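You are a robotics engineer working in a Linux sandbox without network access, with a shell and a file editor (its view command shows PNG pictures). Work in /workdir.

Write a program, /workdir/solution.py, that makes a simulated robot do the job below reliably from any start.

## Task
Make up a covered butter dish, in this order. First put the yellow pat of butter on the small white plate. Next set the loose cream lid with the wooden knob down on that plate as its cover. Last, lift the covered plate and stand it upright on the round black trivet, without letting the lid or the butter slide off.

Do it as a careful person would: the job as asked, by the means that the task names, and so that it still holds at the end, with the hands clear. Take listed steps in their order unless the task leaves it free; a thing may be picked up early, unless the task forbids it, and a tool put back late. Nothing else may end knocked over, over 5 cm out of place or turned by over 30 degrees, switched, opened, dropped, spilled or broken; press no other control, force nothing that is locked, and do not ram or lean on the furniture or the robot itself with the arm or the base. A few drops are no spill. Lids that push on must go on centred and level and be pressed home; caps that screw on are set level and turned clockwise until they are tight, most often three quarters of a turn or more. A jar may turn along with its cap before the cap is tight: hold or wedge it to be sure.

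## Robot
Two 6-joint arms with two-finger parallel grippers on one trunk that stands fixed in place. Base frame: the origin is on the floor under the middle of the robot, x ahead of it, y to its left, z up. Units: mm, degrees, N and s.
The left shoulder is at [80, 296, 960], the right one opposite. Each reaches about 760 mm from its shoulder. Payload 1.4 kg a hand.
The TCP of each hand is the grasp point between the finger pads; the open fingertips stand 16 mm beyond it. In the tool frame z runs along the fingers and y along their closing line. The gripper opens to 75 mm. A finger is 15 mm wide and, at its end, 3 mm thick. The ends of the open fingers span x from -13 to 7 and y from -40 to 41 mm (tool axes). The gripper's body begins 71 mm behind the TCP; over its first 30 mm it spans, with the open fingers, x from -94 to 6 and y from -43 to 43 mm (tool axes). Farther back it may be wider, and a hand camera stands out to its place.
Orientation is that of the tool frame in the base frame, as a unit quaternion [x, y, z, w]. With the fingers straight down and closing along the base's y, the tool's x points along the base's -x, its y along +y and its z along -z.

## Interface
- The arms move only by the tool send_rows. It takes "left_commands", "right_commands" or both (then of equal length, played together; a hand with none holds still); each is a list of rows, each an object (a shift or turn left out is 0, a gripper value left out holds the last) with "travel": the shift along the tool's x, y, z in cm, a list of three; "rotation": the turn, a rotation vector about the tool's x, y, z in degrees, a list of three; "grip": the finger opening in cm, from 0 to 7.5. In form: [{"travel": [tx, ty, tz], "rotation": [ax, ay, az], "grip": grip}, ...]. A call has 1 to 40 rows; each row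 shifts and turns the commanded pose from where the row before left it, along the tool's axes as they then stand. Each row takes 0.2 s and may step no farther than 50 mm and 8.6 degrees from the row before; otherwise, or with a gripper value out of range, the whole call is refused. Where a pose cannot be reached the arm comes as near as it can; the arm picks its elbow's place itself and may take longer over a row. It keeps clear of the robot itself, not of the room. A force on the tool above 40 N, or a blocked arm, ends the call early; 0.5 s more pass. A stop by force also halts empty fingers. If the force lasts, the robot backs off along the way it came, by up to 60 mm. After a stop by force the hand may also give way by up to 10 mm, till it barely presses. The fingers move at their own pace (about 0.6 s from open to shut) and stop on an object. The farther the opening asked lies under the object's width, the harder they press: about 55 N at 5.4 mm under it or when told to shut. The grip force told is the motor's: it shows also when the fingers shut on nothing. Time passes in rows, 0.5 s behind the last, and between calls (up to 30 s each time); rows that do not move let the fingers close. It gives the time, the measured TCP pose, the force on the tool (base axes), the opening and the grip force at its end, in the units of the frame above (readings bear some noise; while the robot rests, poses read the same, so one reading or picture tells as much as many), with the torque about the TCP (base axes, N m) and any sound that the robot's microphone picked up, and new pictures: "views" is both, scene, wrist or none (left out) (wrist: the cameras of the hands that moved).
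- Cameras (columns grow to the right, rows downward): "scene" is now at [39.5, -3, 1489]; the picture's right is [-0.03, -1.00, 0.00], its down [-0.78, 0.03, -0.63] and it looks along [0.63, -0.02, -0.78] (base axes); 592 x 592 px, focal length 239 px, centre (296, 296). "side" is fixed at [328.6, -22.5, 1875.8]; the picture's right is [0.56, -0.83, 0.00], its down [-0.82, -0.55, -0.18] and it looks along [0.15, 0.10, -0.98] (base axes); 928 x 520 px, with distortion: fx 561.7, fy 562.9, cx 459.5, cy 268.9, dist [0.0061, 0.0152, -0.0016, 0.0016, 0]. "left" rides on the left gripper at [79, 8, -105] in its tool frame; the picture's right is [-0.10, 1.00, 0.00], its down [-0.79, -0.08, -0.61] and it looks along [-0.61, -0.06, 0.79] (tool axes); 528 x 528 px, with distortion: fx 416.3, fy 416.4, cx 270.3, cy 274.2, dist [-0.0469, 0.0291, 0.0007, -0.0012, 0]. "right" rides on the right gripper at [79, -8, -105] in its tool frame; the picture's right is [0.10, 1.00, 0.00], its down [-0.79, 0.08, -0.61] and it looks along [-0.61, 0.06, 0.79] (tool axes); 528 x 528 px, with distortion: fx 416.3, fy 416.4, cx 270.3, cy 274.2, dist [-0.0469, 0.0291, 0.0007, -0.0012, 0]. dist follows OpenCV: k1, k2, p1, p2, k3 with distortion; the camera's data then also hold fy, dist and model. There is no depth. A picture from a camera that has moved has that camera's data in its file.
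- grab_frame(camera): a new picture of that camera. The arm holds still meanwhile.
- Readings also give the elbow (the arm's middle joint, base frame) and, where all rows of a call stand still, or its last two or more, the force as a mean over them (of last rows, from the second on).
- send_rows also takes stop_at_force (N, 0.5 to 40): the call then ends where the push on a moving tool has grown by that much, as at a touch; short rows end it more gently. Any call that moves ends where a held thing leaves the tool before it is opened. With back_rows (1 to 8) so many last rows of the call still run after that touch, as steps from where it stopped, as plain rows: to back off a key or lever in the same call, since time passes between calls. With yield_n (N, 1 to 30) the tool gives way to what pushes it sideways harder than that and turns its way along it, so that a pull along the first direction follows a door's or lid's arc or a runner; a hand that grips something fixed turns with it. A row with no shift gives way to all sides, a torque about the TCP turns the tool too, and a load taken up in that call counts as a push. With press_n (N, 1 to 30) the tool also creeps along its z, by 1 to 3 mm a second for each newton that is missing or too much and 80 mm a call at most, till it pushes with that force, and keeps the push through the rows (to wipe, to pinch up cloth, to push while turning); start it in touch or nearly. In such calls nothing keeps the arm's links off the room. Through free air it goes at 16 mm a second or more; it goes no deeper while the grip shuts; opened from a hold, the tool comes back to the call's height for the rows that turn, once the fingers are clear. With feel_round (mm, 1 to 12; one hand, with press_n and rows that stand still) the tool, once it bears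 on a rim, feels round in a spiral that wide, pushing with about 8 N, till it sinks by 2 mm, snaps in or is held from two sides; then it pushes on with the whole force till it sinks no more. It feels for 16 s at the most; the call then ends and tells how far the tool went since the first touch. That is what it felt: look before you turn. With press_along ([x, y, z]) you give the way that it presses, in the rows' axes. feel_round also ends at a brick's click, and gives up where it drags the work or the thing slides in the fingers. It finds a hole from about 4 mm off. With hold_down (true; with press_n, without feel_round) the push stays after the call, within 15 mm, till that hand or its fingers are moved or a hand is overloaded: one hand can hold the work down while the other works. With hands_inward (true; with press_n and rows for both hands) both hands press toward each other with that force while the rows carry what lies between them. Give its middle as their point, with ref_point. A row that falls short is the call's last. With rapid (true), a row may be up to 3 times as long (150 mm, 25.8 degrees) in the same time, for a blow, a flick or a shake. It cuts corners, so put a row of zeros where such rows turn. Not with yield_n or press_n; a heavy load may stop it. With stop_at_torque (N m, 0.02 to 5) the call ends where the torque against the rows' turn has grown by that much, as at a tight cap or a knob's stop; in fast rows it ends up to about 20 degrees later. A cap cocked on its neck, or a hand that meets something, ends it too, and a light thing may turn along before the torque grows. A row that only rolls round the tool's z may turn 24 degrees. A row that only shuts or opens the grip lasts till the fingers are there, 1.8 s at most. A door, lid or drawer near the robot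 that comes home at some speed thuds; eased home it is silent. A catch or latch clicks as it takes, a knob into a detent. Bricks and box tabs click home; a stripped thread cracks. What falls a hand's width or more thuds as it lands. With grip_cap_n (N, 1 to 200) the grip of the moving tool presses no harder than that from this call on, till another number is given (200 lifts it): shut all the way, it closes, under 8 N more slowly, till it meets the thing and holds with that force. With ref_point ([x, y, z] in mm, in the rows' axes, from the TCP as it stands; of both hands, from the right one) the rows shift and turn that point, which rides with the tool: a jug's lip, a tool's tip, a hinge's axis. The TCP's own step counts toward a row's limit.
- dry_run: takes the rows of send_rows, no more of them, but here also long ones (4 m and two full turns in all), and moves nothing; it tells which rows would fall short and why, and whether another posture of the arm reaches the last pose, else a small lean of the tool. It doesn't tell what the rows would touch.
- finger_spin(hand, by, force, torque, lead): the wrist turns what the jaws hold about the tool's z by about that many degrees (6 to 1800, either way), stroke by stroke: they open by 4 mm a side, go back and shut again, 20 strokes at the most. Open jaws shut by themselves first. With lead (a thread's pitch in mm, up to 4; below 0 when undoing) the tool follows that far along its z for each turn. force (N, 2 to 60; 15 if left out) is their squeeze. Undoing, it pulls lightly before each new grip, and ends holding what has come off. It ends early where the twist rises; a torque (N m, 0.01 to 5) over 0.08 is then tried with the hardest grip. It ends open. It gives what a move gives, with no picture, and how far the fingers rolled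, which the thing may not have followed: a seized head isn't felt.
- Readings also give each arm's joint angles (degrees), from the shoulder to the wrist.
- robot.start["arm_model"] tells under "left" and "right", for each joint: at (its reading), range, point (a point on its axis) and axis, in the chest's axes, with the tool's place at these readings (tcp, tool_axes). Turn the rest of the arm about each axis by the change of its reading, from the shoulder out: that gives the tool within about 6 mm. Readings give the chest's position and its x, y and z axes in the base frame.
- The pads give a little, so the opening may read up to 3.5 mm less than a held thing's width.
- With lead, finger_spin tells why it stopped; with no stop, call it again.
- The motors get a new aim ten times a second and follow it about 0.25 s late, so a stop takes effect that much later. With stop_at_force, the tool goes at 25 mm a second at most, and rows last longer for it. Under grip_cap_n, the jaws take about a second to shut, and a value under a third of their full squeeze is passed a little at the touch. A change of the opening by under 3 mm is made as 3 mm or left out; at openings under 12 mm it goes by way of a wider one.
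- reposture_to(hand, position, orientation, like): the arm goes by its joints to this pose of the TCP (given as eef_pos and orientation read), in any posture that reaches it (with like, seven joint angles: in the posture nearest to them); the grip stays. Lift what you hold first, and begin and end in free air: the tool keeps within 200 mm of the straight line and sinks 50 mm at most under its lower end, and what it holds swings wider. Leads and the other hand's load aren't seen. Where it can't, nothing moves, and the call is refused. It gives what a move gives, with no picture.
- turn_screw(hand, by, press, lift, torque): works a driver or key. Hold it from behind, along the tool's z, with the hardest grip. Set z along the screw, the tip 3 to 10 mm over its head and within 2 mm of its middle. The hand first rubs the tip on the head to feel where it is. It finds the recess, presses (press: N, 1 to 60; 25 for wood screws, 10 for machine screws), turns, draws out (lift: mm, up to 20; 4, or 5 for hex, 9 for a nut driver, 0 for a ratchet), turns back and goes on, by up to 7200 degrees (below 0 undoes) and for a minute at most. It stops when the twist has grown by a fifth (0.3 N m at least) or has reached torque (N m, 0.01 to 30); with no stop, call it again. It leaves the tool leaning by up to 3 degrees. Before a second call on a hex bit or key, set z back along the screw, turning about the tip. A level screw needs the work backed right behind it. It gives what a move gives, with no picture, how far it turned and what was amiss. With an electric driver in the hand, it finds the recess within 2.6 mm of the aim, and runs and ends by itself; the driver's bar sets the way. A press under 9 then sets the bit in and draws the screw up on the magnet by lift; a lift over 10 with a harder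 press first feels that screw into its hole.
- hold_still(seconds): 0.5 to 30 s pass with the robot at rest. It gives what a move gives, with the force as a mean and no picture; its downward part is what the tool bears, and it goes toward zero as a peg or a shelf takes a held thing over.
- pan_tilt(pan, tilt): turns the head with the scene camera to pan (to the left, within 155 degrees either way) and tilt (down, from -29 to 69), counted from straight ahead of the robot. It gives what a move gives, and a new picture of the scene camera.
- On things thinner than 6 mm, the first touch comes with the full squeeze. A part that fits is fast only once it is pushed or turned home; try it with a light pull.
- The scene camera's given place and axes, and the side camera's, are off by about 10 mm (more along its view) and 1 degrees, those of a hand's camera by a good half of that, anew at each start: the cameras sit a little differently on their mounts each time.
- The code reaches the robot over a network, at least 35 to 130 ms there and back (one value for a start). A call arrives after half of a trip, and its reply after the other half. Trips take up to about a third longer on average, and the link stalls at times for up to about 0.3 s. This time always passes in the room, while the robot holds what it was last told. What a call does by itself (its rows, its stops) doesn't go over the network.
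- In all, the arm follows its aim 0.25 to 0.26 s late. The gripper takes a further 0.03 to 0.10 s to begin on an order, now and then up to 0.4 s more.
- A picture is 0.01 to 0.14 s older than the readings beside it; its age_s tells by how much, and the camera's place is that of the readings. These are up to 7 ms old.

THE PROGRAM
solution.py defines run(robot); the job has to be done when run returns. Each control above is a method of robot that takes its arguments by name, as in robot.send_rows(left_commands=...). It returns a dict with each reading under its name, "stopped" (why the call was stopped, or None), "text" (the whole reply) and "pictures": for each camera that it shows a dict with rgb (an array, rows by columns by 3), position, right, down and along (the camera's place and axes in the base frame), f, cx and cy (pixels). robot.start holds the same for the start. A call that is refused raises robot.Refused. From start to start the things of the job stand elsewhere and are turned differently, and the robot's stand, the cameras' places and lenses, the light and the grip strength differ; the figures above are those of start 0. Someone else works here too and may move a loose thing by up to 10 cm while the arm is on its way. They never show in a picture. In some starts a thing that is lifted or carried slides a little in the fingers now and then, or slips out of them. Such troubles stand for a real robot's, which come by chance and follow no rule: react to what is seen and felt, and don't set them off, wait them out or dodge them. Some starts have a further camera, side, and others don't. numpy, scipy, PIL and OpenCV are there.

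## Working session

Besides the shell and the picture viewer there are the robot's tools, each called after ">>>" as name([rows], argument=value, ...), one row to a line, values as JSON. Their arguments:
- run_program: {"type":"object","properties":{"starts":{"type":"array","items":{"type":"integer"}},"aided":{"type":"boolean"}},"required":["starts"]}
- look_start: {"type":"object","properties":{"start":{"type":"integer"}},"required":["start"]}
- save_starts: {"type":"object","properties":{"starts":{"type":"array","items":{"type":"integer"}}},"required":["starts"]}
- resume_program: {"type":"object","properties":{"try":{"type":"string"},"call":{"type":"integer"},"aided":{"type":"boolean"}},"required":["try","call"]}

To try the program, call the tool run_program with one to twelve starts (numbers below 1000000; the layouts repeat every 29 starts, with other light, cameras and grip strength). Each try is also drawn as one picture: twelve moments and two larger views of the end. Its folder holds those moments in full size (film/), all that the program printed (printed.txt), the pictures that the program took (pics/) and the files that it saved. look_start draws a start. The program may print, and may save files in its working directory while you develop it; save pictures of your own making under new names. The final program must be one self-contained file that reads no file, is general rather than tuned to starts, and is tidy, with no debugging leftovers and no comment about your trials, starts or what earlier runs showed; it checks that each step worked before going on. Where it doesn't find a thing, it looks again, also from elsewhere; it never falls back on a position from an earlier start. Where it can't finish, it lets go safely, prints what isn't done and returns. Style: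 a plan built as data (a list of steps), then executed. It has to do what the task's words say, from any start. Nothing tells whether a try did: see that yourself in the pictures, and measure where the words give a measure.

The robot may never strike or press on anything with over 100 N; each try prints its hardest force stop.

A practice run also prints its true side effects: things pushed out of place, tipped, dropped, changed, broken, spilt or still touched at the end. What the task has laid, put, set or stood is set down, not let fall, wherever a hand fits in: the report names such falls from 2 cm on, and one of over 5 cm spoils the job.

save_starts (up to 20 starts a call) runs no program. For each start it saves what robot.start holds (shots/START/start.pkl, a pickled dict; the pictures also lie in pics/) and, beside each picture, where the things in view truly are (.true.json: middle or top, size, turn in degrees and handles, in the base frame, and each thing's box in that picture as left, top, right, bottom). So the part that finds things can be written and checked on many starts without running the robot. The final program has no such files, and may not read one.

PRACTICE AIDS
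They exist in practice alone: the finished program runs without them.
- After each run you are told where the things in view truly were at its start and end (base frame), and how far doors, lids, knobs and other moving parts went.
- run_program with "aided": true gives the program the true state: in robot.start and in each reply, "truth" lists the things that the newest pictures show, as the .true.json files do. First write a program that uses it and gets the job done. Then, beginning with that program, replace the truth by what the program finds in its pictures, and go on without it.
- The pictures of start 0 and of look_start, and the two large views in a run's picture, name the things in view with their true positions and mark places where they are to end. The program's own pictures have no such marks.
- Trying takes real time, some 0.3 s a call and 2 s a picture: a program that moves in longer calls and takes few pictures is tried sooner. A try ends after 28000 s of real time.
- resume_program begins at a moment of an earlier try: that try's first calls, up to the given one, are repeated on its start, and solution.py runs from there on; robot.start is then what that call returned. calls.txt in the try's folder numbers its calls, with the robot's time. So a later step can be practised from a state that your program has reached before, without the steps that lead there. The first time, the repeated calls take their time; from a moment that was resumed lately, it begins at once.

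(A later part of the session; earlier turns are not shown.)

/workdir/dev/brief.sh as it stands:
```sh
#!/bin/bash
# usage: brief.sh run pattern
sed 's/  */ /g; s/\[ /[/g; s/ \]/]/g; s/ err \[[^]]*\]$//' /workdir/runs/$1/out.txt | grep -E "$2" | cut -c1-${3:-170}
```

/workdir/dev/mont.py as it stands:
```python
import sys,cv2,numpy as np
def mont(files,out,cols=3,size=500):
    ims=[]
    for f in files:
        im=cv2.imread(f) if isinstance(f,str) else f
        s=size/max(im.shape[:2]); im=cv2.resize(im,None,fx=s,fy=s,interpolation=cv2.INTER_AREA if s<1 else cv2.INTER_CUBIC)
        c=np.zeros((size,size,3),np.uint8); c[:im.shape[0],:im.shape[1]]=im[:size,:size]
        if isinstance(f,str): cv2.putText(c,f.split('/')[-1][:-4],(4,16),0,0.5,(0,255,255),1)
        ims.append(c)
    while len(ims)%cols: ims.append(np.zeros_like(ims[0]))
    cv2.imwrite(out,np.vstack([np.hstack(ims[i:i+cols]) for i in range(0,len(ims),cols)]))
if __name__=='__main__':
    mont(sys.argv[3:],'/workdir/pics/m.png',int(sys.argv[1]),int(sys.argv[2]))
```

>>> run_program(starts=[124,125,126,127,128,129,130,131,132,133,134,135])

```text
start 124: the program ran to its end; ended at 203 s after 139 calls; force stops 0; side effects: none; picture: runs/030_start124/film.png
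truly, at the start (base frame, mm): butter pat middle [537.0, -361.0, 921.0]; butter plate top [499.0, -183.0, 916.0], turned -62.0 degrees; lid middle [568.0, 20.0, 932.0], turned -90.0 degrees; side plate middle [499.0, -183.0, 920.0], turned -62.0 degrees; trivet top [770.0, -135.0, 928.0], turned -172.0 degrees; oven mode dial middle [324.0, -662.0, 817.0], turned to 0.0 degrees (shut 0.0, open 270.0); front left hob knob middle [488.0, -728.0, 924.0], turned to 0.0 degrees (shut 0.0, open 180.0); white pie dish middle [613.0, 270.0, 932.0], turned -90.0 degrees; cherry pie middle [613.0, 270.0, 939.0], turned -90.0 degrees; back left hob knob middle [488.0, -818.0, 924.0], turned to 0.0 degrees (shut 0.0, open 180.0); back right hob knob middle [488.0, -908.0, 924.0], turned to 0.0 degrees (shut 0.0, open 180.0); pastry strip middle [514.0, 597.0, 916.0]; pastry strip middle [561.0, 596.0, 916.0]; oven door middle [353.0, -832.0, 530.0], turned to -0.0 degrees (shut 0.0, open 88.0); baking unit top drawer middle [581.0, -60.0, 744.0], slid to 0.0 (shut 0.0, open 420.0)
truly, at the end (base frame, mm): butter pat middle [766.0, -130.0, 945.0]; butter plate top [765.0, -132.0, 934.0], turned -62.0 degrees; lid middle [769.0, -136.0, 963.0], turned -109.0 degrees; side plate middle [765.0, -132.0, 938.0], turned -62.0 degrees; trivet top [770.0, -135.0, 928.0], turned -172.0 degrees; oven mode dial middle [324.0, -662.0, 817.0], turned to 0.0 degrees (shut 0.0, open 270.0); pastry strip middle [514.0, 597.0, 916.0]; pastry strip middle [561.0, 596.0, 916.0]; front left hob knob middle [488.0, -728.0, 924.0], turned to 0.0 degrees (shut 0.0, open 180.0); pastry strip middle [605.0, 600.0, 916.0]; cherry pie middle [613.0, 270.0, 939.0], turned -90.0 degrees; white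 pie dish middle [613.0, 270.0, 932.0], turned -90.0 degrees; pastry strip middle [654.0, 597.0, 916.0]; back left hob knob middle [488.0, -818.0, 924.0], turned to 0.0 degrees (shut 0.0, open 180.0)
truly, parts that move: oven mode dial turns from 0 (shut) to 270 (open) degrees: 0 at the start, 0 to 0 on the way, 0 at the end; front left hob knob turns from 0 (shut) to 180 (open) degrees: 0 at the start, 0 to 0 on the way, 0 at the end; back left hob knob turns from 0 (shut) to 180 (open) degrees: 0 at the start, 0 to 0 on the way, 0 at the end; back right hob knob turns from 0 (shut) to 180 (open) degrees: 0 at the start, 0 to 0 on the way, 0 at the end; oven door turns from 0 (shut) to 88 (open) degrees: -0 at the start, -0 to -0 on the way, -0 at the end; baking unit top drawer slides from 0 (shut) to 420 (open) mm: 0 at the start, 0 to 0 on the way, 0 at the end
The covered dish is on the trivet.

start 125: the program ran to its end; ended at 201 s after 136 calls; force stops 0; side effects: none; picture: runs/030_start125/film.png
truly, at the start (base frame, mm): butter pat middle [392.0, -210.0, 921.0]; butter plate top [531.0, -59.0, 916.0], turned 86.0 degrees; lid middle [528.0, 170.0, 932.0], turned -90.0 degrees; side plate middle [531.0, -59.0, 920.0], turned 86.0 degrees; trivet top [745.0, -142.0, 928.0], turned 9.0 degrees; oven mode dial middle [274.0, -512.0, 817.0], turned to 0.0 degrees (shut 0.0, open 270.0); front left hob knob middle [438.0, -578.0, 924.0], turned to 0.0 degrees (shut 0.0, open 180.0); back left hob knob middle [438.0, -668.0, 924.0], turned to 0.0 degrees (shut 0.0, open 180.0); cherry pie middle [573.0, 420.0, 939.0], turned -90.0 degrees; white pie dish middle [573.0, 420.0, 932.0], turned -90.0 degrees; baking unit top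 drawer middle [531.0, 90.0, 744.0], slid to 0.0 (shut 0.0, open 420.0)
truly, at the end (base frame, mm): butter pat middle [742.0, -139.0, 945.0]; butter plate top [740.0, -137.0, 934.0], turned 72.0 degrees; lid middle [740.0, -135.0, 964.0], turned -123.0 degrees; side plate middle [740.0, -137.0, 938.0], turned 72.0 degrees; trivet top [745.0, -142.0, 928.0], turned 9.0 degrees; oven mode dial middle [274.0, -512.0, 817.0], turned to 0.0 degrees (shut 0.0, open 270.0); front left hob knob middle [438.0, -578.0, 924.0], turned to 0.0 degrees (shut 0.0, open 180.0); back left hob knob middle [438.0, -668.0, 924.0], turned to 0.0 degrees (shut 0.0, open 180.0); cherry pie middle [573.0, 420.0, 939.0], turned -90.0 degrees; white pie dish middle [573.0, 420.0, 932.0], turned -90.0 degrees; pastry strip middle [474.0, 747.0, 916.0]; pastry strip middle [521.0, 746.0, 916.0]; oven temperature dial middle [274.0, -852.0, 817.0], turned to 0.0 degrees (shut 0.0, open 260.0); front right hob knob middle [438.0, -848.0, 924.0], turned to 0.0 degrees (shut 0.0, open 180.0)
truly, parts that move: oven mode dial turns from 0 (shut) to 270 (open) degrees: 0 at the start, 0 to 0 on the way, 0 at the end; front left hob knob turns from 0 (shut) to 180 (open) degrees: 0 at the start, 0 to 0 on the way, 0 at the end; back left hob knob turns from 0 (shut) to 180 (open) degrees: 0 at the start, 0 to 0 on the way, 0 at the end; baking unit top drawer slides from 0 (shut) to 420 (open) mm: 0 at the start, 0 to 0 on the way, 0 at the end; back right hob knob turns from 0 (shut) to 180 (open) degrees: 0 at the start, 0 to 0 on the way, 0 at the end; front right hob knob turns from 0 (shut) to 180 (open) degrees: 0 at the start, 0 to 0 on the way, 0 at the end; oven temperature dial turns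 from 0 (shut) to 260 (open) degrees: 0 at the start, 0 to 0 on the way, 0 at the end
The covered dish is on the trivet.

start 126: the program ran to its end; ended at 229 s after 147 calls; force stops 0; side effects: none; picture: runs/030_start126/film.png
truly, at the start (base frame, mm): butter pat middle [644.0, -353.0, 921.0]; butter plate top [448.0, -149.0, 916.0], turned -108.0 degrees; lid middle [541.0, 20.0, 932.0], turned -90.0 degrees; side plate middle [448.0, -149.0, 920.0], turned -108.0 degrees; trivet top [835.0, -220.0, 928.0], turned -109.0 degrees; white pie dish middle [586.0, 270.0, 932.0], turned -90.0 degrees; cherry pie middle [586.0, 270.0, 939.0], turned -90.0 degrees; oven mode dial middle [324.0, -662.0, 817.0], turned to 0.0 degrees (shut 0.0, open 270.0); pastry strip middle [487.0, 597.0, 916.0]; pastry strip middle [534.0, 596.0, 916.0]; front left hob knob middle [488.0, -728.0, 924.0], turned to 0.0 degrees (shut 0.0, open 180.0); pastry strip middle [578.0, 600.0, 916.0]; pastry strip middle [627.0, 597.0, 916.0]
truly, at the end (base frame, mm): butter pat middle [830.0, -216.0, 945.0]; butter plate top [826.0, -218.0, 934.0], turned -122.0 degrees; lid middle [820.0, -220.0, 964.0], turned -118.0 degrees; side plate middle [826.0, -218.0, 938.0], turned -122.0 degrees; trivet top [835.0, -220.0, 928.0], turned -109.0 degrees; oven mode dial middle [324.0, -662.0, 817.0], turned to 0.0 degrees (shut 0.0, open 270.0); pastry strip middle [487.0, 597.0, 916.0]; pastry strip middle [534.0, 596.0, 916.0]; front left hob knob middle [488.0, -728.0, 924.0], turned to 0.0 degrees (shut 0.0, open 180.0); pastry strip middle [578.0, 600.0, 916.0]; cherry pie middle [586.0, 270.0, 939.0], turned -90.0 degrees; white pie dish middle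 [586.0, 270.0, 932.0], turned -90.0 degrees; pastry strip middle [627.0, 597.0, 916.0]
truly, parts that move: oven mode dial turns from 0 (shut) to 270 (open) degrees: 0 at the start, 0 to 0 on the way, 0 at the end; front left hob knob turns from 0 (shut) to 180 (open) degrees: 0 at the start, 0 to 0 on the way, 0 at the end; kitchen scale tare button slides from 0 (shut) to 2 (open) mm: -0 at the start, -0 to -0 on the way, -0 at the end; back left hob knob turns from 0 (shut) to 180 (open) degrees: 0 at the start, 0 to 0 on the way, 0 at the end; baking unit top drawer slides from 0 (shut) to 420 (open) mm: 0 at the start, 0 to 0 on the way, 0 at the end
The covered dish is on the trivet.

start 127: the program ran to its end; ended at 207 s after 137 calls; force stops 0; side effects: none; picture: runs/030_start127/film.png
truly, at the start (base frame, mm): butter pat middle [460.0, -260.0, 921.0]; butter plate top [464.0, -62.0, 916.0], turned -92.0 degrees; lid middle [463.0, 170.0, 932.0], turned -90.0 degrees; side plate middle [464.0, -62.0, 920.0], turned -92.0 degrees; trivet top [675.0, -111.0, 928.0], turned -11.0 degrees; oven mode dial middle [374.0, -512.0, 817.0], turned to 0.0 degrees (shut 0.0, open 270.0); white pie dish middle [508.0, 420.0, 932.0], turned -90.0 degrees; cherry pie middle [508.0, 420.0, 939.0], turned -90.0 degrees; front left hob knob middle [538.0, -578.0, 924.0], turned to 0.0 degrees (shut 0.0, open 180.0); baking unit top drawer middle [631.0, 90.0, 744.0], slid to 0.0 (shut 0.0, open 420.0); trivet middle [675.0, -111.0, 919.0], turned -11.0 degrees; back left hob knob middle [538.0, -668.0, 924.0], turned to 0.0 degrees (shut 0.0, open 180.0)
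truly, at the end (base frame, mm): butter pat middle [666.0, -110.0, 945.0]; butter plate top [667.0, -110.0, 934.0], turned -85.0 degrees; lid middle [668.0, -109.0, 964.0], turned -104.0 degrees; side plate middle [667.0, -110.0, 938.0], turned -85.0 degrees; trivet top [675.0, -111.0, 928.0], turned -11.0 degrees; oven mode dial middle [374.0, -512.0, 817.0], turned to 0.0 degrees (shut 0.0, open 270.0); cherry pie middle [508.0, 419.0, 939.0], turned -90.0 degrees; white pie dish middle [508.0, 420.0, 932.0], turned -90.0 degrees; front left hob knob middle [538.0, -578.0, 924.0], turned to 0.0 degrees (shut 0.0, open 180.0); pastry strip middle [409.0, 747.0, 916.0]; pastry strip middle [456.0, 746.0, 916.0]; back left hob knob middle [538.0, -668.0, 924.0], turned to 0.0 degrees (shut 0.0, open 180.0); pastry strip middle [500.0, 750.0, 916.0]; pastry strip middle [549.0, 747.0, 916.0]; back right hob knob middle [538.0, -758.0, 924.0], turned to 0.0 degrees (shut 0.0, open 180.0); baking sheet middle [573.0, 748.0, 919.0], turned 0.0 degrees
truly, parts that move: oven mode dial turns from 0 (shut) to 270 (open) degrees: 0 at the start, 0 to 0 on the way, 0 at the end; front left hob knob turns from 0 (shut) to 180 (open) degrees: 0 at the start, 0 to 0 on the way, 0 at the end; baking unit top drawer slides from 0 (shut) to 420 (open) mm: 0 at the start, 0 to 0 on the way, 0 at the end; back left hob knob turns from 0 (shut) to 180 (open) degrees: 0 at the start, 0 to 0 on the way, 0 at the end; back right hob knob turns from 0 (shut) to 180 (open) degrees: 0 at the start, 0 to 0 on the way, 0 at the end
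The covered dish is on the trivet.

start 128: the program ran to its end; ended at 217 s after 143 calls; force stops 0; side effects: none; picture: runs/030_start128/film.png
truly, at the start (base frame, mm): butter pat middle [573.0, -176.0, 921.0]; butter plate top [428.0, 16.0, 916.0], turned -24.0 degrees; lid middle [530.0, 220.0, 932.0], turned -90.0 degrees; side plate middle [428.0, 16.0, 920.0], turned -24.0 degrees; trivet top [745.0, -78.0, 928.0], turned 19.0 degrees; oven mode dial middle [324.0, -462.0, 817.0], turned to 0.0 degrees (shut 0.0, open 270.0); baking unit top drawer middle [581.0, 140.0, 744.0], slid to 0.0 (shut 0.0, open 420.0); front left hob knob middle [488.0, -528.0, 924.0], turned to 0.0 degrees (shut 0.0, open 180.0); cherry pie middle [575.0, 470.0, 939.0], turned -90.0 degrees; back left hob knob middle [488.0, -618.0, 924.0], turned to 0.0 degrees (shut 0.0, open 180.0)
truly, at the end (base frame, mm): butter pat middle [738.0, -75.0, 945.0]; butter plate top [740.0, -74.0, 934.0], turned -46.0 degrees; lid middle [738.0, -72.0, 964.0], turned -137.0 degrees; side plate middle [740.0, -74.0, 938.0], turned -46.0 degrees; trivet top [745.0, -78.0, 928.0], turned 19.0 degrees; oven mode dial middle [324.0, -462.0, 817.0], turned to 0.0 degrees (shut 0.0, open 270.0); front left hob knob middle [488.0, -528.0, 924.0], turned to 0.0 degrees (shut 0.0, open 180.0); back left hob knob middle [488.0, -618.0, 924.0], turned to 0.0 degrees (shut 0.0, open 180.0); cherry pie middle [575.0, 470.0, 939.0], turned -90.0 degrees; white pie dish middle [575.0, 470.0, 932.0], turned -90.0 degrees; back right hob knob middle [488.0, -708.0, 924.0], turned to 0.0 degrees (shut 0.0, open 180.0); oven temperature dial middle [324.0, -802.0, 817.0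], turned to 0.0 degrees (shut 0.0, open 260.0); front right hob knob middle [488.0, -798.0, 924.0], turned to 0.0 degrees (shut 0.0, open 180.0); pastry strip middle [475.0, 797.0, 916.0]
truly, parts that move: oven mode dial turns from 0 (shut) to 270 (open) degrees: 0 at the start, 0 to 0 on the way, 0 at the end; baking unit top drawer slides from 0 (shut) to 420 (open) mm: 0 at the start, 0 to 0 on the way, 0 at the end; front left hob knob turns from 0 (shut) to 180 (open) degrees: 0 at the start, 0 to 0 on the way, 0 at the end; back left hob knob turns from 0 (shut) to 180 (open) degrees: 0 at the start, 0 to 0 on the way, 0 at the end; back right hob knob turns from 0 (shut) to 180 (open) degrees: 0 at the start, 0 to 0 on the way, 0 at the end; front right hob knob turns from 0 (shut) to 180 (open) degrees: 0 at the start, 0 to 0 on the way, 0 at the end; oven temperature dial turns from 0 (shut) to 260 (open) degrees: 0 at the start, 0 to 0 on the way, 0 at the end
The covered dish is on the trivet.

start 129: the program ran to its end; ended at 242 s after 168 calls; force stops 0; side effects: none; picture: runs/030_start129/film.png
truly, at the start (base frame, mm): butter pat middle [489.0, -130.0, 921.0]; butter plate top [442.0, 97.0, 916.0], turned 83.0 degrees; lid middle [490.0, 353.0, 932.0], turned -90.0 degrees; side plate middle [442.0, 97.0, 920.0], turned 83.0 degrees; trivet top [699.0, 155.0, 928.0], turned 18.0 degrees; oven mode dial middle [324.0, -362.0, 817.0], turned to 0.0 degrees (shut 0.0, open 270.0); front left hob knob middle [488.0, -428.0, 924.0], turned to 0.0 degrees (shut 0.0, open 180.0); baking unit top drawer middle [581.0, 240.0, 744.0], slid to 0.0 (shut 0.0, open 420.0); back left hob knob middle [488.0, -518.0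, 924.0], turned to 0.0 degrees (shut 0.0, open 180.0); trivet middle [699.0, 155.0, 919.0], turned 18.0 degrees; back right hob knob middle [488.0, -608.0, 924.0], turned to 0.0 degrees (shut 0.0, open 180.0); cherry pie middle [535.0, 603.0, 939.0], turned -90.0 degrees
truly, at the end (base frame, mm): butter pat middle [689.0, 153.0, 945.0]; butter plate top [690.0, 152.0, 934.0], turned 99.0 degrees; lid middle [687.0, 152.0, 963.0], turned -112.0 degrees; side plate middle [690.0, 152.0, 938.0], turned 99.0 degrees; trivet top [699.0, 155.0, 928.0], turned 18.0 degrees; oven mode dial middle [324.0, -362.0, 817.0], turned to 0.0 degrees (shut 0.0, open 270.0); front left hob knob middle [488.0, -428.0, 924.0], turned to 0.0 degrees (shut 0.0, open 180.0); back left hob knob middle [488.0, -518.0, 924.0], turned to 0.0 degrees (shut 0.0, open 180.0); back right hob knob middle [488.0, -608.0, 924.0], turned to 0.0 degrees (shut 0.0, open 180.0); oven temperature dial middle [324.0, -702.0, 817.0], turned to 0.0 degrees (shut 0.0, open 260.0); cherry pie middle [535.0, 603.0, 939.0], turned -90.0 degrees; white pie dish middle [535.0, 603.0, 932.0], turned -90.0 degrees; front right hob knob middle [488.0, -698.0, 924.0], turned to 0.0 degrees (shut 0.0, open 180.0)
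truly, parts that move: oven mode dial turns from 0 (shut) to 270 (open) degrees: 0 at the start, 0 to 0 on the way, 0 at the end; front left hob knob turns from 0 (shut) to 180 (open) degrees: 0 at the start, 0 to 0 on the way, 0 at the end; baking unit top drawer slides from 0 (shut) to 420 (open) mm: 0 at the start, 0 to 0 on the way, 0 at the end; back left hob knob turns from 0 (shut) to 180 (open) degrees: 0 at the start, 0 to 0 on the way, 0 at the end; back right hob knob turns from 0 (shut) to 180 (open) degrees: 0 at the start, 0 to 0 on the way, 0 at the end; oven temperature dial turns from 0 (shut) to 260 (open) degrees: 0 at the start, 0 to 0 on the way, 0 at the end; front right hob knob turns from 0 (shut) to 180 (open) degrees: 0 at the start, 0 to 0 on the way, 0 at the end
Setback: the left arm was stopped: stopped in row 7 (left hand): the held thing left the tool; the commanded pose is now the measured one
The covered dish is on the trivet.

start 130: the program ran to its end; ended at 199 s after 148 calls; force stops 0; side effects: none; picture: runs/030_start130/film.png
truly, at the start (base frame, mm): butter pat middle [552.0, -94.0, 921.0]; butter plate top [566.0, 205.0, 916.0], turned -174.0 degrees; lid middle [576.0, 370.0, 932.0], turned -90.0 degrees; side plate middle [566.0, 205.0, 920.0], turned -174.0 degrees; trivet top [788.0, 185.0, 928.0], turned 66.0 degrees; oven mode dial middle [474.0, -312.0, 817.0], turned to 0.0 degrees (shut 0.0, open 270.0); baking unit top drawer middle [731.0, 290.0, 744.0], slid to 0.0 (shut 0.0, open 420.0); cherry pie middle [621.0, 620.0, 939.0], turned -90.0 degrees; trivet middle [788.0, 185.0, 919.0], turned 66.0 degrees; oven door middle [503.0, -482.0, 530.0], turned to -0.0 degrees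 (shut 0.0, open 88.0)
truly, at the end (base frame, mm): butter pat middle [784.0, 183.0, 945.0]; butter plate top [784.0, 182.0, 934.0], turned -172.0 degrees; lid middle [781.0, 184.0, 964.0], turned -104.0 degrees; side plate middle [784.0, 182.0, 938.0], turned -172.0 degrees; trivet top [788.0, 185.0, 928.0], turned 66.0 degrees; oven mode dial middle [474.0, -312.0, 817.0], turned to 0.0 degrees (shut 0.0, open 270.0); oven temperature dial middle [474.0, -652.0, 817.0], turned to 0.0 degrees (shut 0.0, open 260.0); back left hob knob middle [638.0, -468.0, 924.0], turned to 0.0 degrees (shut 0.0, open 180.0); front left hob knob middle [638.0, -378.0, 924.0], turned to 0.0 degrees (shut 0.0, open 180.0); back right hob knob middle [638.0, -558.0, 924.0], turned to 0.0 degrees (shut 0.0, open 180.0); cherry pie middle [621.0, 620.0, 939.0], turned -90.0 degrees; white pie dish middle [621.0, 620.0, 932.0], turned -90.0 degrees; front right hob knob middle [638.0, -648.0, 924.0], turned to 0.0 degrees (shut 0.0, open 180.0)
truly, parts that move: oven mode dial turns from 0 (shut) to 270 (open) degrees: 0 at the start, 0 to 0 on the way, 0 at the end; baking unit top drawer slides from 0 (shut) to 420 (open) mm: 0 at the start, 0 to 0 on the way, 0 at the end; oven door turns from 0 (shut) to 88 (open) degrees: -0 at the start, -0 to -0 on the way, -0 at the end; oven temperature dial turns from 0 (shut) to 260 (open) degrees: 0 at the start, 0 to 0 on the way, 0 at the end; back left hob knob turns from 0 (shut) to 180 (open) degrees: 0 at the start, 0 to 0 on the way, 0 at the end; front left hob knob turns from 0 (shut) to 180 (open) degrees: 0 at the start, 0 to 0 on the way, 0 at the end; back right hob knob turns from 0 (shut) to 180 (open) degrees: 0 at the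 start, 0 to 0 on the way, 0 at the end; front right hob knob turns from 0 (shut) to 180 (open) degrees: 0 at the start, 0 to 0 on the way, 0 at the end
The covered dish is on the trivet.

start 131: the program ran to its end; ended at 207 s after 146 calls; force stops 0; side effects: none; picture: runs/030_start131/film.png
truly, at the start (base frame, mm): butter pat middle [505.0, -149.0, 921.0]; butter plate top [568.0, 16.0, 916.0], turned 153.0 degrees; lid middle [590.0, 245.0, 932.0], turned -90.0 degrees; side plate middle [568.0, 16.0, 920.0], turned 153.0 degrees; trivet top [790.0, -88.0, 928.0], turned 4.0 degrees; oven mode dial middle [424.0, -362.0, 817.0], turned to 0.0 degrees (shut 0.0, open 270.0); front left hob knob middle [588.0, -428.0, 924.0], turned to 0.0 degrees (shut 0.0, open 180.0); back left hob knob middle [588.0, -518.0, 924.0], turned to 0.0 degrees (shut 0.0, open 180.0); cherry pie middle [635.0, 495.0, 939.0], turned -90.0 degrees; baking unit top drawer middle [681.0, 240.0, 744.0], slid to 0.0 (shut 0.0, open 420.0); back right hob knob middle [588.0, -608.0, 924.0], turned to 0.0 degrees (shut 0.0, open 180.0); oven temperature dial middle [424.0, -702.0, 817.0], turned to 0.0 degrees (shut 0.0, open 260.0); oven door middle [453.0, -532.0, 530.0], turned to -0.0 degrees (shut 0.0, open 88.0); hob grate middle [824.0, -384.0, 931.0], turned -90.0 degrees; trivet middle [790.0, -88.0, 919.0], turned 4.0 degrees; front right hob knob middle [588.0, -698.0, 924.0], turned to 0.0 degrees (shut 0.0, open 180.0)
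truly, at the end (base frame, mm): butter pat middle [787.0, -86.0, 945.0]; butter plate top [785.0, -87.0, 934.0], turned 137.0 degrees; lid middle [786.0, -86.0, 963.0], turned -123.0 degrees; side plate middle [785.0, -87.0, 938.0], turned 137.0 degrees; trivet top [790.0, -88.0, 928.0], turned 4.0 degrees; oven mode dial middle [424.0, -362.0, 817.0], turned to 0.0 degrees (shut 0.0, open 270.0); front left hob knob middle [588.0, -428.0, 924.0], turned to 0.0 degrees (shut 0.0, open 180.0); back left hob knob middle [588.0, -518.0, 924.0], turned to 0.0 degrees (shut 0.0, open 180.0); oven temperature dial middle [424.0, -702.0, 817.0], turned to 0.0 degrees (shut 0.0, open 260.0); back right hob knob middle [588.0, -608.0, 924.0], turned to 0.0 degrees (shut 0.0, open 180.0); cherry pie middle [635.0, 495.0, 939.0], turned -90.0 degrees; white pie dish middle [635.0, 495.0, 932.0], turned -90.0 degrees; front right hob knob middle [588.0, -698.0, 924.0], turned to 0.0 degrees (shut 0.0, open 180.0)
truly, parts that move: oven mode dial turns from 0 (shut) to 270 (open) degrees: 0 at the start, 0 to 0 on the way, 0 at the end; front left hob knob turns from 0 (shut) to 180 (open) degrees: 0 at the start, 0 to 0 on the way, 0 at the end; back left hob knob turns from 0 (shut) to 180 (open) degrees: 0 at the start, 0 to 0 on the way, 0 at the end; baking unit top drawer slides from 0 (shut) to 420 (open) mm: 0 at the start, 0 to 0 on the way, 0 at the end; back right hob knob turns from 0 (shut) to 180 (open) degrees: 0 at the start, 0 to 0 on the way, 0 at the end; oven temperature dial turns from 0 (shut) to 260 (open) degrees: 0 at the start, 0 to 0 on the way, 0 at the end; oven door turns from 0 (shut) to 88 (open) degrees: -0 at the start, -0 to -0 on the way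, -0 at the end; front right hob knob turns from 0 (shut) to 180 (open) degrees: 0 at the start, 0 to 0 on the way, 0 at the end
The covered dish is on the trivet.

start 132: the program ran to its end; ended at 200 s after 145 calls; force stops 0; side effects: none; picture: runs/030_start132/film.png
truly, at the start (base frame, mm): butter pat middle [606.0, -63.0, 921.0]; butter plate top [446.0, 69.0, 916.0], turned -107.0 degrees; lid middle [581.0, 270.0, 932.0], turned -90.0 degrees; side plate middle [446.0, 69.0, 920.0], turned -107.0 degrees; trivet top [765.0, 12.0, 928.0], turned 163.0 degrees; oven mode dial middle [274.0, -412.0, 817.0], turned to 0.0 degrees (shut 0.0, open 270.0); front left hob knob middle [438.0, -478.0, 924.0], turned to 0.0 degrees (shut 0.0, open 180.0); back left hob knob middle [438.0, -568.0, 924.0], turned to 0.0 degrees (shut 0.0, open 180.0); back right hob knob middle [438.0, -658.0, 924.0], turned to 0.0 degrees (shut 0.0, open 180.0); front right hob knob middle [438.0, -748.0, 924.0], turned to 0.0 degrees (shut 0.0, open 180.0); baking unit top drawer middle [531.0, 190.0, 744.0], slid to 0.0 (shut 0.0, open 420.0); cherry pie middle [626.0, 520.0, 939.0], turned -90.0 degrees; white pie dish middle [626.0, 520.0, 932.0], turned -90.0 degrees
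truly, at the end (base frame, mm): butter pat middle [763.0, 13.0, 945.0]; butter plate top [764.0, 14.0, 934.0], turned -98.0 degrees; lid middle [765.0, 17.0, 964.0], turned -107.0 degrees; side plate middle [764.0, 14.0, 938.0], turned -98.0 degrees; trivet top [765.0, 12.0, 928.0], turned 163.0 degrees; oven mode dial middle [274.0, -412.0, 817.0], turned to 0.0 degrees (shut 0.0, open 270.0); front left hob knob middle [438.0, -478.0, 924.0], turned to 0.0 degrees (shut 0.0, open 180.0); back left hob knob middle [438.0, -568.0, 924.0], turned to 0.0 degrees (shut 0.0, open 180.0); back right hob knob middle [438.0, -658.0, 924.0], turned to 0.0 degrees (shut 0.0, open 180.0); oven temperature dial middle [274.0, -752.0, 817.0], turned to 0.0 degrees (shut 0.0, open 260.0); front right hob knob middle [438.0, -748.0, 924.0], turned to 0.0 degrees (shut 0.0, open 180.0); cherry pie middle [626.0, 520.0, 939.0], turned -90.0 degrees; white pie dish middle [626.0, 520.0, 932.0], turned -90.0 degrees
truly, parts that move: oven mode dial turns from 0 (shut) to 270 (open) degrees: 0 at the start, 0 to 0 on the way, 0 at the end; front left hob knob turns from 0 (shut) to 180 (open) degrees: 0 at the start, 0 to 0 on the way, 0 at the end; back left hob knob turns from 0 (shut) to 180 (open) degrees: 0 at the start, 0 to 0 on the way, 0 at the end; back right hob knob turns from 0 (shut) to 180 (open) degrees: 0 at the start, 0 to 0 on the way, 0 at the end; front right hob knob turns from 0 (shut) to 180 (open) degrees: 0 at the start, 0 to 0 on the way, 0 at the end; baking unit top drawer slides from 0 (shut) to 420 (open) mm: 0 at the start, 0 to 0 on the way, 0 at the end; oven temperature dial turns from 0 (shut) to 260 (open) degrees: 0 at the start, 0 to 0 on the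 way, 0 at the end
The covered dish is on the trivet.

start 133: the program ran to its end; ended at 214 s after 149 calls; force stops 0; side effects: none; picture: runs/030_start133/film.png
truly, at the start (base frame, mm): butter pat middle [614.0, -262.0, 921.0]; butter plate top [540.0, -73.0, 916.0], turned 99.0 degrees; lid middle [568.0, 120.0, 932.0], turned -90.0 degrees; side plate middle [540.0, -73.0, 920.0], turned 99.0 degrees; trivet top [823.0, -170.0, 928.0], turned 0.0 degrees; oven mode dial middle [324.0, -562.0, 817.0], turned to 0.0 degrees (shut 0.0, open 270.0); cherry pie middle [613.0, 370.0, 939.0], turned -90.0 degrees; baking unit top drawer middle [581.0, 40.0, 744.0], slid to 0.0 (shut 0.0, open 420.0); front left hob knob middle [488.0, -628.0, 924.0], turned to 0.0 degrees (shut 0.0, open 180.0)
truly, at the end (base frame, mm): butter pat middle [819.0, -168.0, 945.0]; butter plate top [818.0, -167.0, 934.0], turned 84.0 degrees; lid middle [824.0, -171.0, 964.0], turned -121.0 degrees; side plate middle [818.0, -167.0, 938.0], turned 84.0 degrees; trivet top [823.0, -170.0, 928.0], turned 0.0 degrees; oven mode dial middle [324.0, -562.0, 817.0], turned to 0.0 degrees (shut 0.0, open 270.0); front left hob knob middle [488.0, -628.0, 924.0], turned to 0.0 degrees (shut 0.0, open 180.0); back left hob knob middle [488.0, -718.0, 924.0], turned to 0.0 degrees (shut 0.0, open 180.0); pastry strip middle [514.0, 697.0, 916.0]; cherry pie middle [613.0, 370.0, 939.0], turned -90.0 degrees; white pie dish middle [613.0, 370.0, 932.0], turned -90.0 degrees; pastry strip middle [561.0, 696.0, 916.0]; back right hob knob middle [488.0, -808.0, 924.0], turned to 0.0 degrees (shut 0.0, open 180.0); pastry strip middle [605.0, 700.0, 916.0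]
truly, parts that move: oven mode dial turns from 0 (shut) to 270 (open) degrees: 0 at the start, 0 to 0 on the way, 0 at the end; baking unit top drawer slides from 0 (shut) to 420 (open) mm: 0 at the start, 0 to 0 on the way, 0 at the end; front left hob knob turns from 0 (shut) to 180 (open) degrees: 0 at the start, 0 to 0 on the way, 0 at the end; back left hob knob turns from 0 (shut) to 180 (open) degrees: 0 at the start, 0 to 0 on the way, 0 at the end; back right hob knob turns from 0 (shut) to 180 (open) degrees: 0 at the start, 0 to 0 on the way, 0 at the end; baking unit middle drawer slides from 0 (shut) to 420 (open) mm: 0 at the start, 0 to 0 on the way, 0 at the end
The covered dish is on the trivet.

start 134: the program ran to its end; ended at 195 s after 144 calls; force stops 0; side effects: none; picture: runs/030_start134/film.png
truly, at the start (base frame, mm): butter pat middle [505.0, -89.0, 921.0]; butter plate top [537.0, 193.0, 916.0], turned 87.0 degrees; lid middle [513.0, 370.0, 932.0], turned -90.0 degrees; side plate middle [537.0, 193.0, 920.0], turned 87.0 degrees; trivet top [817.0, 133.0, 928.0], turned -123.0 degrees; back left hob knob middle [438.0, -468.0, 924.0], turned to 0.0 degrees (shut 0.0, open 180.0); front left hob knob middle [438.0, -378.0, 924.0], turned to 0.0 degrees (shut 0.0, open 180.0); back right hob knob middle [438.0, -558.0, 924.0], turned to 0.0 degrees (shut 0.0, open 180.0); oven mode dial middle [274.0, -312.0, 817.0], turned to 0.0 degrees (shut 0.0, open 270.0); oven temperature dial middle [274.0, -652.0, 817.0], turned to 0.0 degrees (shut 0.0, open 260.0); front right hob knob middle [438.0, -648.0, 924.0], turned to 0.0 degrees (shut 0.0, open 180.0); baking unit top drawer middle [531.0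, 290.0, 744.0], slid to 0.0 (shut 0.0, open 420.0); cherry pie middle [558.0, 620.0, 939.0], turned -90.0 degrees; white pie dish middle [558.0, 620.0, 932.0], turned -90.0 degrees
truly, at the end (base frame, mm): butter pat middle [811.0, 132.0, 945.0]; butter plate top [813.0, 132.0, 934.0], turned 87.0 degrees; lid middle [813.0, 132.0, 963.0], turned -107.0 degrees; side plate middle [813.0, 132.0, 938.0], turned 87.0 degrees; trivet top [817.0, 133.0, 928.0], turned -123.0 degrees; back left hob knob middle [438.0, -468.0, 924.0], turned to 0.0 degrees (shut 0.0, open 180.0); front left hob knob middle [438.0, -378.0, 924.0], turned to 0.0 degrees (shut 0.0, open 180.0); back right hob knob middle [438.0, -558.0, 924.0], turned to 0.0 degrees (shut 0.0, open 180.0); oven mode dial middle [274.0, -312.0, 817.0], turned to 0.0 degrees (shut 0.0, open 270.0); oven temperature dial middle [274.0, -652.0, 817.0], turned to 0.0 degrees (shut 0.0, open 260.0); front right hob knob middle [438.0, -648.0, 924.0], turned to 0.0 degrees (shut 0.0, open 180.0); cherry pie middle [558.0, 620.0, 939.0], turned -90.0 degrees; white pie dish middle [558.0, 620.0, 932.0], turned -90.0 degrees
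truly, parts that move: back left hob knob turns from 0 (shut) to 180 (open) degrees: 0 at the start, 0 to 0 on the way, 0 at the end; front left hob knob turns from 0 (shut) to 180 (open) degrees: 0 at the start, 0 to 0 on the way, 0 at the end; back right hob knob turns from 0 (shut) to 180 (open) degrees: 0 at the start, 0 to 0 on the way, 0 at the end; oven mode dial turns from 0 (shut) to 270 (open) degrees: 0 at the start, 0 to 0 on the way, 0 at the end; oven temperature dial turns from 0 (shut) to 260 (open) degrees: 0 at the start, 0 to 0 on the way, 0 at the end; front right hob knob turns from 0 (shut) to 180 (open) degrees: 0 at the start, 0 to 0 on the way, 0 at the end; baking unit top drawer slides from 0 (shut) to 420 (open) mm: 0 at the start, 0 to 0 on the way, 0 at the end; baking unit middle drawer slides from 0 (shut) to 420 (open) mm: 0 at the start, 0 to 0 on the way, 0 at the end
The covered dish is on the trivet.

start 135: the program ran to its end; ended at 314 s after 229 calls; force stops 0; side effects: none; picture: runs/030_start135/film.png
truly, at the start (base frame, mm): butter pat middle [414.0, -430.0, 921.0]; butter plate top [530.0, -222.0, 916.0], turned -9.0 degrees; lid middle [490.0, 51.0, 932.0], turned -90.0 degrees; side plate middle [530.0, -222.0, 920.0], turned -9.0 degrees; trivet top [824.0, -169.0, 928.0], turned 23.0 degrees; oven mode dial middle [324.0, -662.0, 817.0], turned to 0.0 degrees (shut 0.0, open 270.0); white pie dish middle [535.0, 301.0, 932.0], turned -90.0 degrees; cherry pie middle [535.0, 301.0, 939.0], turned -90.0 degrees; front left hob knob middle [488.0, -728.0, 924.0], turned to 0.0 degrees (shut 0.0, open 180.0); back left hob knob middle [488.0, -818.0, 924.0], turned to 0.0 degrees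 (shut 0.0, open 180.0); back right hob knob middle [488.0, -908.0, 924.0], turned to 0.0 degrees (shut 0.0, open 180.0); pastry strip middle [436.0, 628.0, 916.0]; pastry strip middle [483.0, 627.0, 916.0]; oven door middle [353.0, -832.0, 530.0], turned to -0.0 degrees (shut 0.0, open 88.0); baking unit top drawer middle [581.0, -60.0, 744.0], slid to 0.0 (shut 0.0, open 420.0); pastry strip middle [527.0, 631.0, 916.0]
truly, at the end (base frame, mm): butter pat middle [816.0, -162.0, 945.0]; butter plate top [818.0, -166.0, 934.0], turned -7.0 degrees; lid middle [821.0, -167.0, 963.0], turned -120.0 degrees; side plate middle [818.0, -166.0, 938.0], turned -7.0 degrees; trivet top [824.0, -169.0, 928.0], turned 23.0 degrees; pastry strip middle [436.0, 628.0, 916.0]; oven mode dial middle [324.0, -662.0, 817.0], turned to 0.0 degrees (shut 0.0, open 270.0); pastry strip middle [483.0, 627.0, 916.0]; cherry pie middle [535.0, 301.0, 939.0], turned -90.0 degrees; white pie dish middle [535.0, 301.0, 932.0], turned -90.0 degrees; pastry strip middle [527.0, 631.0, 916.0]; front left hob knob middle [488.0, -728.0, 924.0], turned to 0.0 degrees (shut 0.0, open 180.0); pastry strip middle [576.0, 628.0, 916.0]; baking sheet middle [600.0, 629.0, 919.0], turned 0.0 degrees; pastry strip middle [624.0, 625.0, 916.0]; back left hob knob middle [488.0, -818.0, 924.0], turned to 0.0 degrees (shut 0.0, open 180.0)
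truly, parts that move: oven mode dial turns from 0 (shut) to 270 (open) degrees: 0 at the start, 0 to 0 on the way, 0 at the end; front left hob knob turns from 0 (shut) to 180 (open) degrees: 0 at the start, 0 to 0 on the way, 0 at the end; back left hob knob turns from 0 (shut) to 180 (open) degrees: 0 at the start, 0 to 0 on the way, 0 at the end; back right hob knob turns from 0 (shut) to 180 (open) degrees: 0 at the start, 0 to 0 on the way, 0 at the end; oven door turns from 0 (shut) to 88 (open) degrees: -0 at the start, -0 to -0 on the way, -0 at the end; baking unit top drawer slides from 0 (shut) to 420 (open) mm: 0 at the start, 0 to 0 on the way, 0 at the end
The covered dish is on the trivet.
```

```bash
cd /workdir/dev; ./brief.sh 030_start135 '==|!!|PRINT|grip \(0|grasp' | head -70; for s in 124 125 126 127 128 129 130 131 132 133 134 135; do echo "== $s: colour $(grep -c COLOUR ../runs/030_start$s/out.txt) askew $(grep -c ASKEW ../runs/030_start$s/out.txt) holdFalse $(grep -c 'hold.*False' ../runs/030_start$s/out.txt) minnote $(grep ' note ' ../runs/030_start$s/out.txt | awk '{print $4, $3}' | sort | head -3 | tr '\n' ' ')"; done
```

```text
0 == survey []
5 grasp right [413.1 -435.1 932.4] lean 25 skew -18 m78 clear 70 graze 0 cpu 0.1
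5 == take ['put the butter on the plate']
5 grasp right [413.1 -435.1 932.4] lean 25 skew -18 m78 clear 70 graze 0 cpu 0.2
13 grasp right [416.9 -427.6 932.3] lean 25 skew -18 m78 clear 70 graze 0 cpu 0.1
26 grip (0, 3.5) 43.5 1.9 t 42.3
26 == carry []
45 == release []
49 == survey []
52 grasp right [489.3 51.8 955.5] lean 40 skew 0 m40 clear 60 graze 0 cpu 0.2
52 == take ['cover the plate with the lid']
52 grasp right [489.3 51.8 955.5] lean 40 skew 0 m40 clear 60 graze 0 cpu 0.2
58 grasp right [488.4 53.3 955.2] lean 40 skew 0 m40 clear 60 graze 0 cpu 0.0
74 grip (0, 35) 20.5 31.5 t 110.6
74 == carry []
92 == release []
96 == survey []
99 grasp right [529.6 -230.5 968.7] lean 30 skew 0 m49 clear 78 graze 0 cpu 0.0
99 == take ['set the lid aside']
99 grasp right [529.6 -230.5 968.7] lean 30 skew 0 m49 clear 78 graze 0 cpu 0.0
102 grasp right [529.1 -230.2 968.4] lean 30 skew 0 m50 clear 78 graze 0 cpu 0.0
114 grip (0, 35) 20.3 31.5 t 163.6
114 == carry []
124 == release []
128 == survey []
130 grasp right [422.8 -357.4 954.7] lean 30 skew 0 m83 clear 84 graze 0 cpu 0.1
130 == take ['cover the plate with the lid']
130 grasp right [422.8 -357.4 954.7] lean 30 skew 0 m83 clear 84 graze 0 cpu 0.1
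136 grasp right [422.5 -356.1 955.2] lean 30 skew 0 m83 clear 84 graze 0 cpu 0.1
148 grip (0, 35) 20.5 31.7 t 208.2
148 == carry []
163 == release []
167 == survey []
170 grasp right [453.4 -231.2 930.9] lean 58 skew -0 m84 clear 27 graze 0 cpu 0.1
170 == take ['stand the covered plate on the trivet']
170 grasp right [453.4 -231.2 930.9] lean 58 skew -0 m84 clear 27 graze 0 cpu 0.1
176 grasp right [453.7 -230.2 931.] lean 58 skew -0 m84 clear 27 graze 0 cpu 0.0
195 grip (0, 200) 2.2 53.2 t 269.6
195 == carry []
222 == release []
226 == survey []
PRINT The covered dish is on the trivet.
== 124: colour 2 askew 0 holdFalse 0 minnote 0.61 butter 0.61 butter 0.67 butter 
== 125: colour 4 askew 0 holdFalse 0 minnote 0.64 plate 0.65 lid 0.66 plate 
== 126: colour 3 askew 0 holdFalse 0 minnote 0.49 lid 0.51 lid 0.59 lid 
== 127: colour 3 askew 0 holdFalse 0 minnote 0.62 butter 0.68 lid 0.73 trivet 
== 128: colour 2 askew 0 holdFalse 0 minnote 0.58 trivet 0.63 plate 0.64 plate 
== 129: colour 6 askew 0 holdFalse 0 minnote 0.63 lid 0.65 lid 0.65 lid 
== 130: colour 2 askew 0 holdFalse 0 minnote 0.67 butter 0.68 lid 0.70 butter 
== 131: colour 2 askew 0 holdFalse 2 minnote 0.57 trivet 0.62 trivet 0.64 butter 
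== 132: colour 3 askew 0 holdFalse 0 minnote 0.61 lid 0.65 lid 0.65 plate 
== 133: colour 2 askew 0 holdFalse 1 minnote 0.54 plate 0.60 butter 0.65 lid 
== 134: colour 5 askew 0 holdFalse 0 minnote 0.62 trivet 0.65 trivet 0.68 trivet 
== 135: colour 4 askew 3 holdFalse 0 minnote 0.57 plate 0.59 plate 0.62 plate 
```

View /workdir/runs/030_start135/film.png

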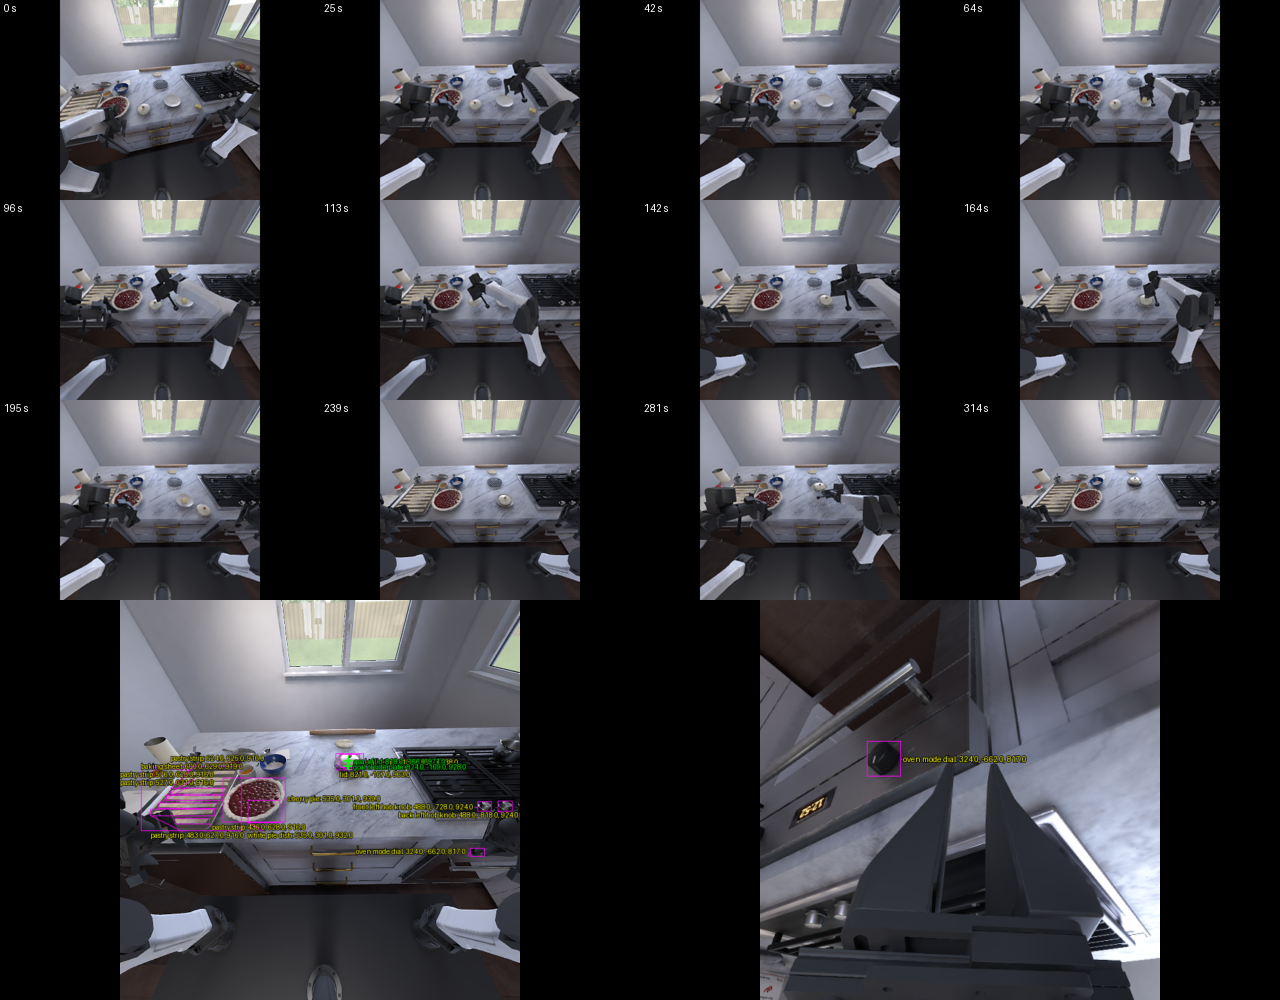

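```bash
cd /workdir/dev; ./brief.sh 030_start135 '^(7[4-9]|8[0-9]|9[0-9]) ' 200 | head -110
```

```text
74 grip (0, 35) 20.5 31.5 t 110.6
74 == carry []
75 move r [487 51 996] by [0 0 42] err [2. -0.1 0.5] 0.6 F [-6.7 0.8 -4.5] w 20.5 m29
76 fit lid 1 0.77 [493.7 56.3 953.] tilt 0.8 
77 fit plate 1 0.62 [533.6 -217.7 909.9] tilt 0.3 
77 note plate 0.62 [533.7 -217.5 910.] inn [-0.3 -0.1 -0.1] 0.3
77 hold [23.1 0. 37.2] up [-36.4 0.1 -44.3] at [493.6 56.3 953.] tilt 0.7 (None) True
78 move r [520 -39 994] by [-18 -95 -2] err [0.1 0.9 -0.8] 0.4 F [2.9 1.2 -1.] w 20.5 m42
79 fit lid 1 0.78 [524.4 -35.2 950.] tilt 0.3 
80 fit plate 1 0.68 [533.7 -217.5 909.8] tilt 0.2 
80 note plate 0.68 [533.7 -217.4 910.] inn [-0.1 0. -0.2] 0.2
80 hold [22.9 0.1 37.6] up [-36.3 0.1 -44.3] at [524.4 -35.1 950.] tilt 0.3 (None) True
81 move r [532 -130 994] by [-19 -91 1] err [-0.6 -0.1 0.3] 0.3 F [1.5 1. -1.] w 20.5 m51
82 fit lid 1 0.76 [537.3 -128.4 951.2] tilt 0.5 
83 fit lid 1 0.59 [533.8 -130.1 948.4] tilt 0.7 
83 held 0.59 inn [-3.5 -1.6 -2.8] shift [-1.5 -0.9 -2.5]
83 fit plate 1 0.30 [534.5 -217.8 911.8] tilt 0.2 
83 fit plate 9 0.65 [529.8 -231.9 906.2] tilt 4.7 
83 note plate 0.65 [529.8 -231.9 906.2] ASKEW inn [-4.4 -14.8 -3.5] 4.7
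83 hold [23. -0. 37.5] up [-36.3 0.1 -44.4] at [535.5 -129.4 948.7] tilt 0.2 (None) True
84 move r [524 -233 994] by [-20 -99 2] err [-0.3 -0.6 0.3] 0.3 F [5.5 0.3 0.8] w 20.5 m61
85 fit lid 1 0.57 [529.8 -232.4 950.8] tilt 0.2 
86 fit lid 1 0.70 [525.2 -232. 950.7] tilt 0.5 
86 held 0.70 inn [-4.6 0.4 -0.1] shift [-0.5 -0.7 -1.1]
86 fit plate 1 0.59 [528.1 -233.2 904.2] tilt 6.4 
86 note plate 0.59 [528.1 -233.2 904.2] ASKEW inn [-1.7 -1.3 -2.1] 6.4
86 hold [22.9 0.1 37.7] up [-36.2 -0.1 -44.4] at [529.1 -233.1 949.7] tilt 0.1 (None) True
87 move r [522 -234 972] by [-1 0 -21] err [-0.4 -0.1 0.2] 0.3 F [4.4 0.1 2.1] w 20.5 m66
88 fit lid 1 0.73 [527.7 -233.3 929.1] tilt 0.3 
89 fit lid 1 0.68 [525.3 -230.6 927.6] tilt 2.1 
89 held 0.68 inn [-2.5 2.7 -1.5] shift [-0.7 0.1 -0.9]
89 fit plate 1 0.57 [528.7 -232.4 903.8] tilt 7.5 
89 note plate 0.57 [528.7 -232.4 903.8] ASKEW inn [0.6 0.8 -0.4] 7.5
89 hold [23. 0.1 37.6] up [-36.2 -0.1 -44.4] at [527. -233.2 928.1] tilt 0.2 (None) True
90 move r [523 -233 967] by [2 1 -5] err [0.5 -0.1 2.7] 0.8 F [-0.7 0.7 2.] w 20.5 m67
91 move r [523 -233 967] by [-1 0 -3] err [0.2 0.5 -1.9] 0.2 F [-2.4 0.1 -0.3] w 20.5 m67
92 move r [523 -233 960] by [-1 0 -5] err [1.4 -0.1 1.2] 0.4 F [3.2 1.6 3.6] w 20.5 m68
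92 == release []
93 grip (36.5,) 36.5 0.1 t 130.9
94 move r [502 -236 988] by [-22 0 28] err [0.5 -1.4 -3.8] 0.5 F [4.6 -0.5 0.5] w 36.5 m69
95 move r [455 -243 1061] by [-48 1 77] err [-0.8 0.2 -2.] 0.4 F [-2.5 0.1 -4.8] w 36.5 m63
96 fit lid 1 0.76 [528.7 -229. 916.8] tilt 0.8 
96 note lid 0.76 [529.9 -229.7 917.4] inn [-1.6 3.2 -0.6] 0.8
96 fit plate 1 0.79 [529.3 -219.8 904.5] tilt 1.2 
96 note plate 0.79 [529.6 -221.5 909.7] inn [0.6 12.6 0.8] 1.2
96 == survey []
97 move l [238 460 1030] by [132 180 -79] err [-0.8 -2.4 -1.9] 1.0 F [-4.2 -1.1 -4.5] w 75.0 m43
98 move r [238 -461 1030] by [-17 -305 -32] err [-0.3 -1.2 2.7] 0.5 F [3.6 0.2 3.6] w 36.5 m39
99 fit lid 25 0.82 [536.1 -229.5 922.2] tilt 0.5 
99 fit plate 25 0.84 [532.8 -218.4 909.5] tilt 0.5 
99 fit butter 150 0.43 COLOUR [16 2 1 2] [291.1 -358.4 908.1] tilt 0.0 
99 fit butter 6 0.00 [526.2 -229. 915.7] tilt 0.0 
99 fit trivet 25 0.89 [819.4 -159.8 911.3] tilt 0.5 
99 note trivet 0.89 [821.3 -159.9 909.7] inn [-2.1 0.2 1.5] 0.5
99 note plate 0.84 [531.4 -219.6 909.5] inn [3.2 3.2 -0.2] 0.6
99 note lid 0.82 [533.9 -229.8 923.1] inn [1.3 -0.9 -0.9] 0.5
99 grasp right [529.6 -230.5 968.7] lean 30 skew 0 m49 clear 78 graze 0 cpu 0.0
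99 == take ['set the lid aside']
99 grasp right [529.6 -230.5 968.7] lean 30 skew 0 m49 clear 78 graze 0 cpu 0.0
```

```bash
cd /workdir/dev; python show.py 3 528 030_start135 80 83 86 80r 83r 89r
```

```text
(no output)
```

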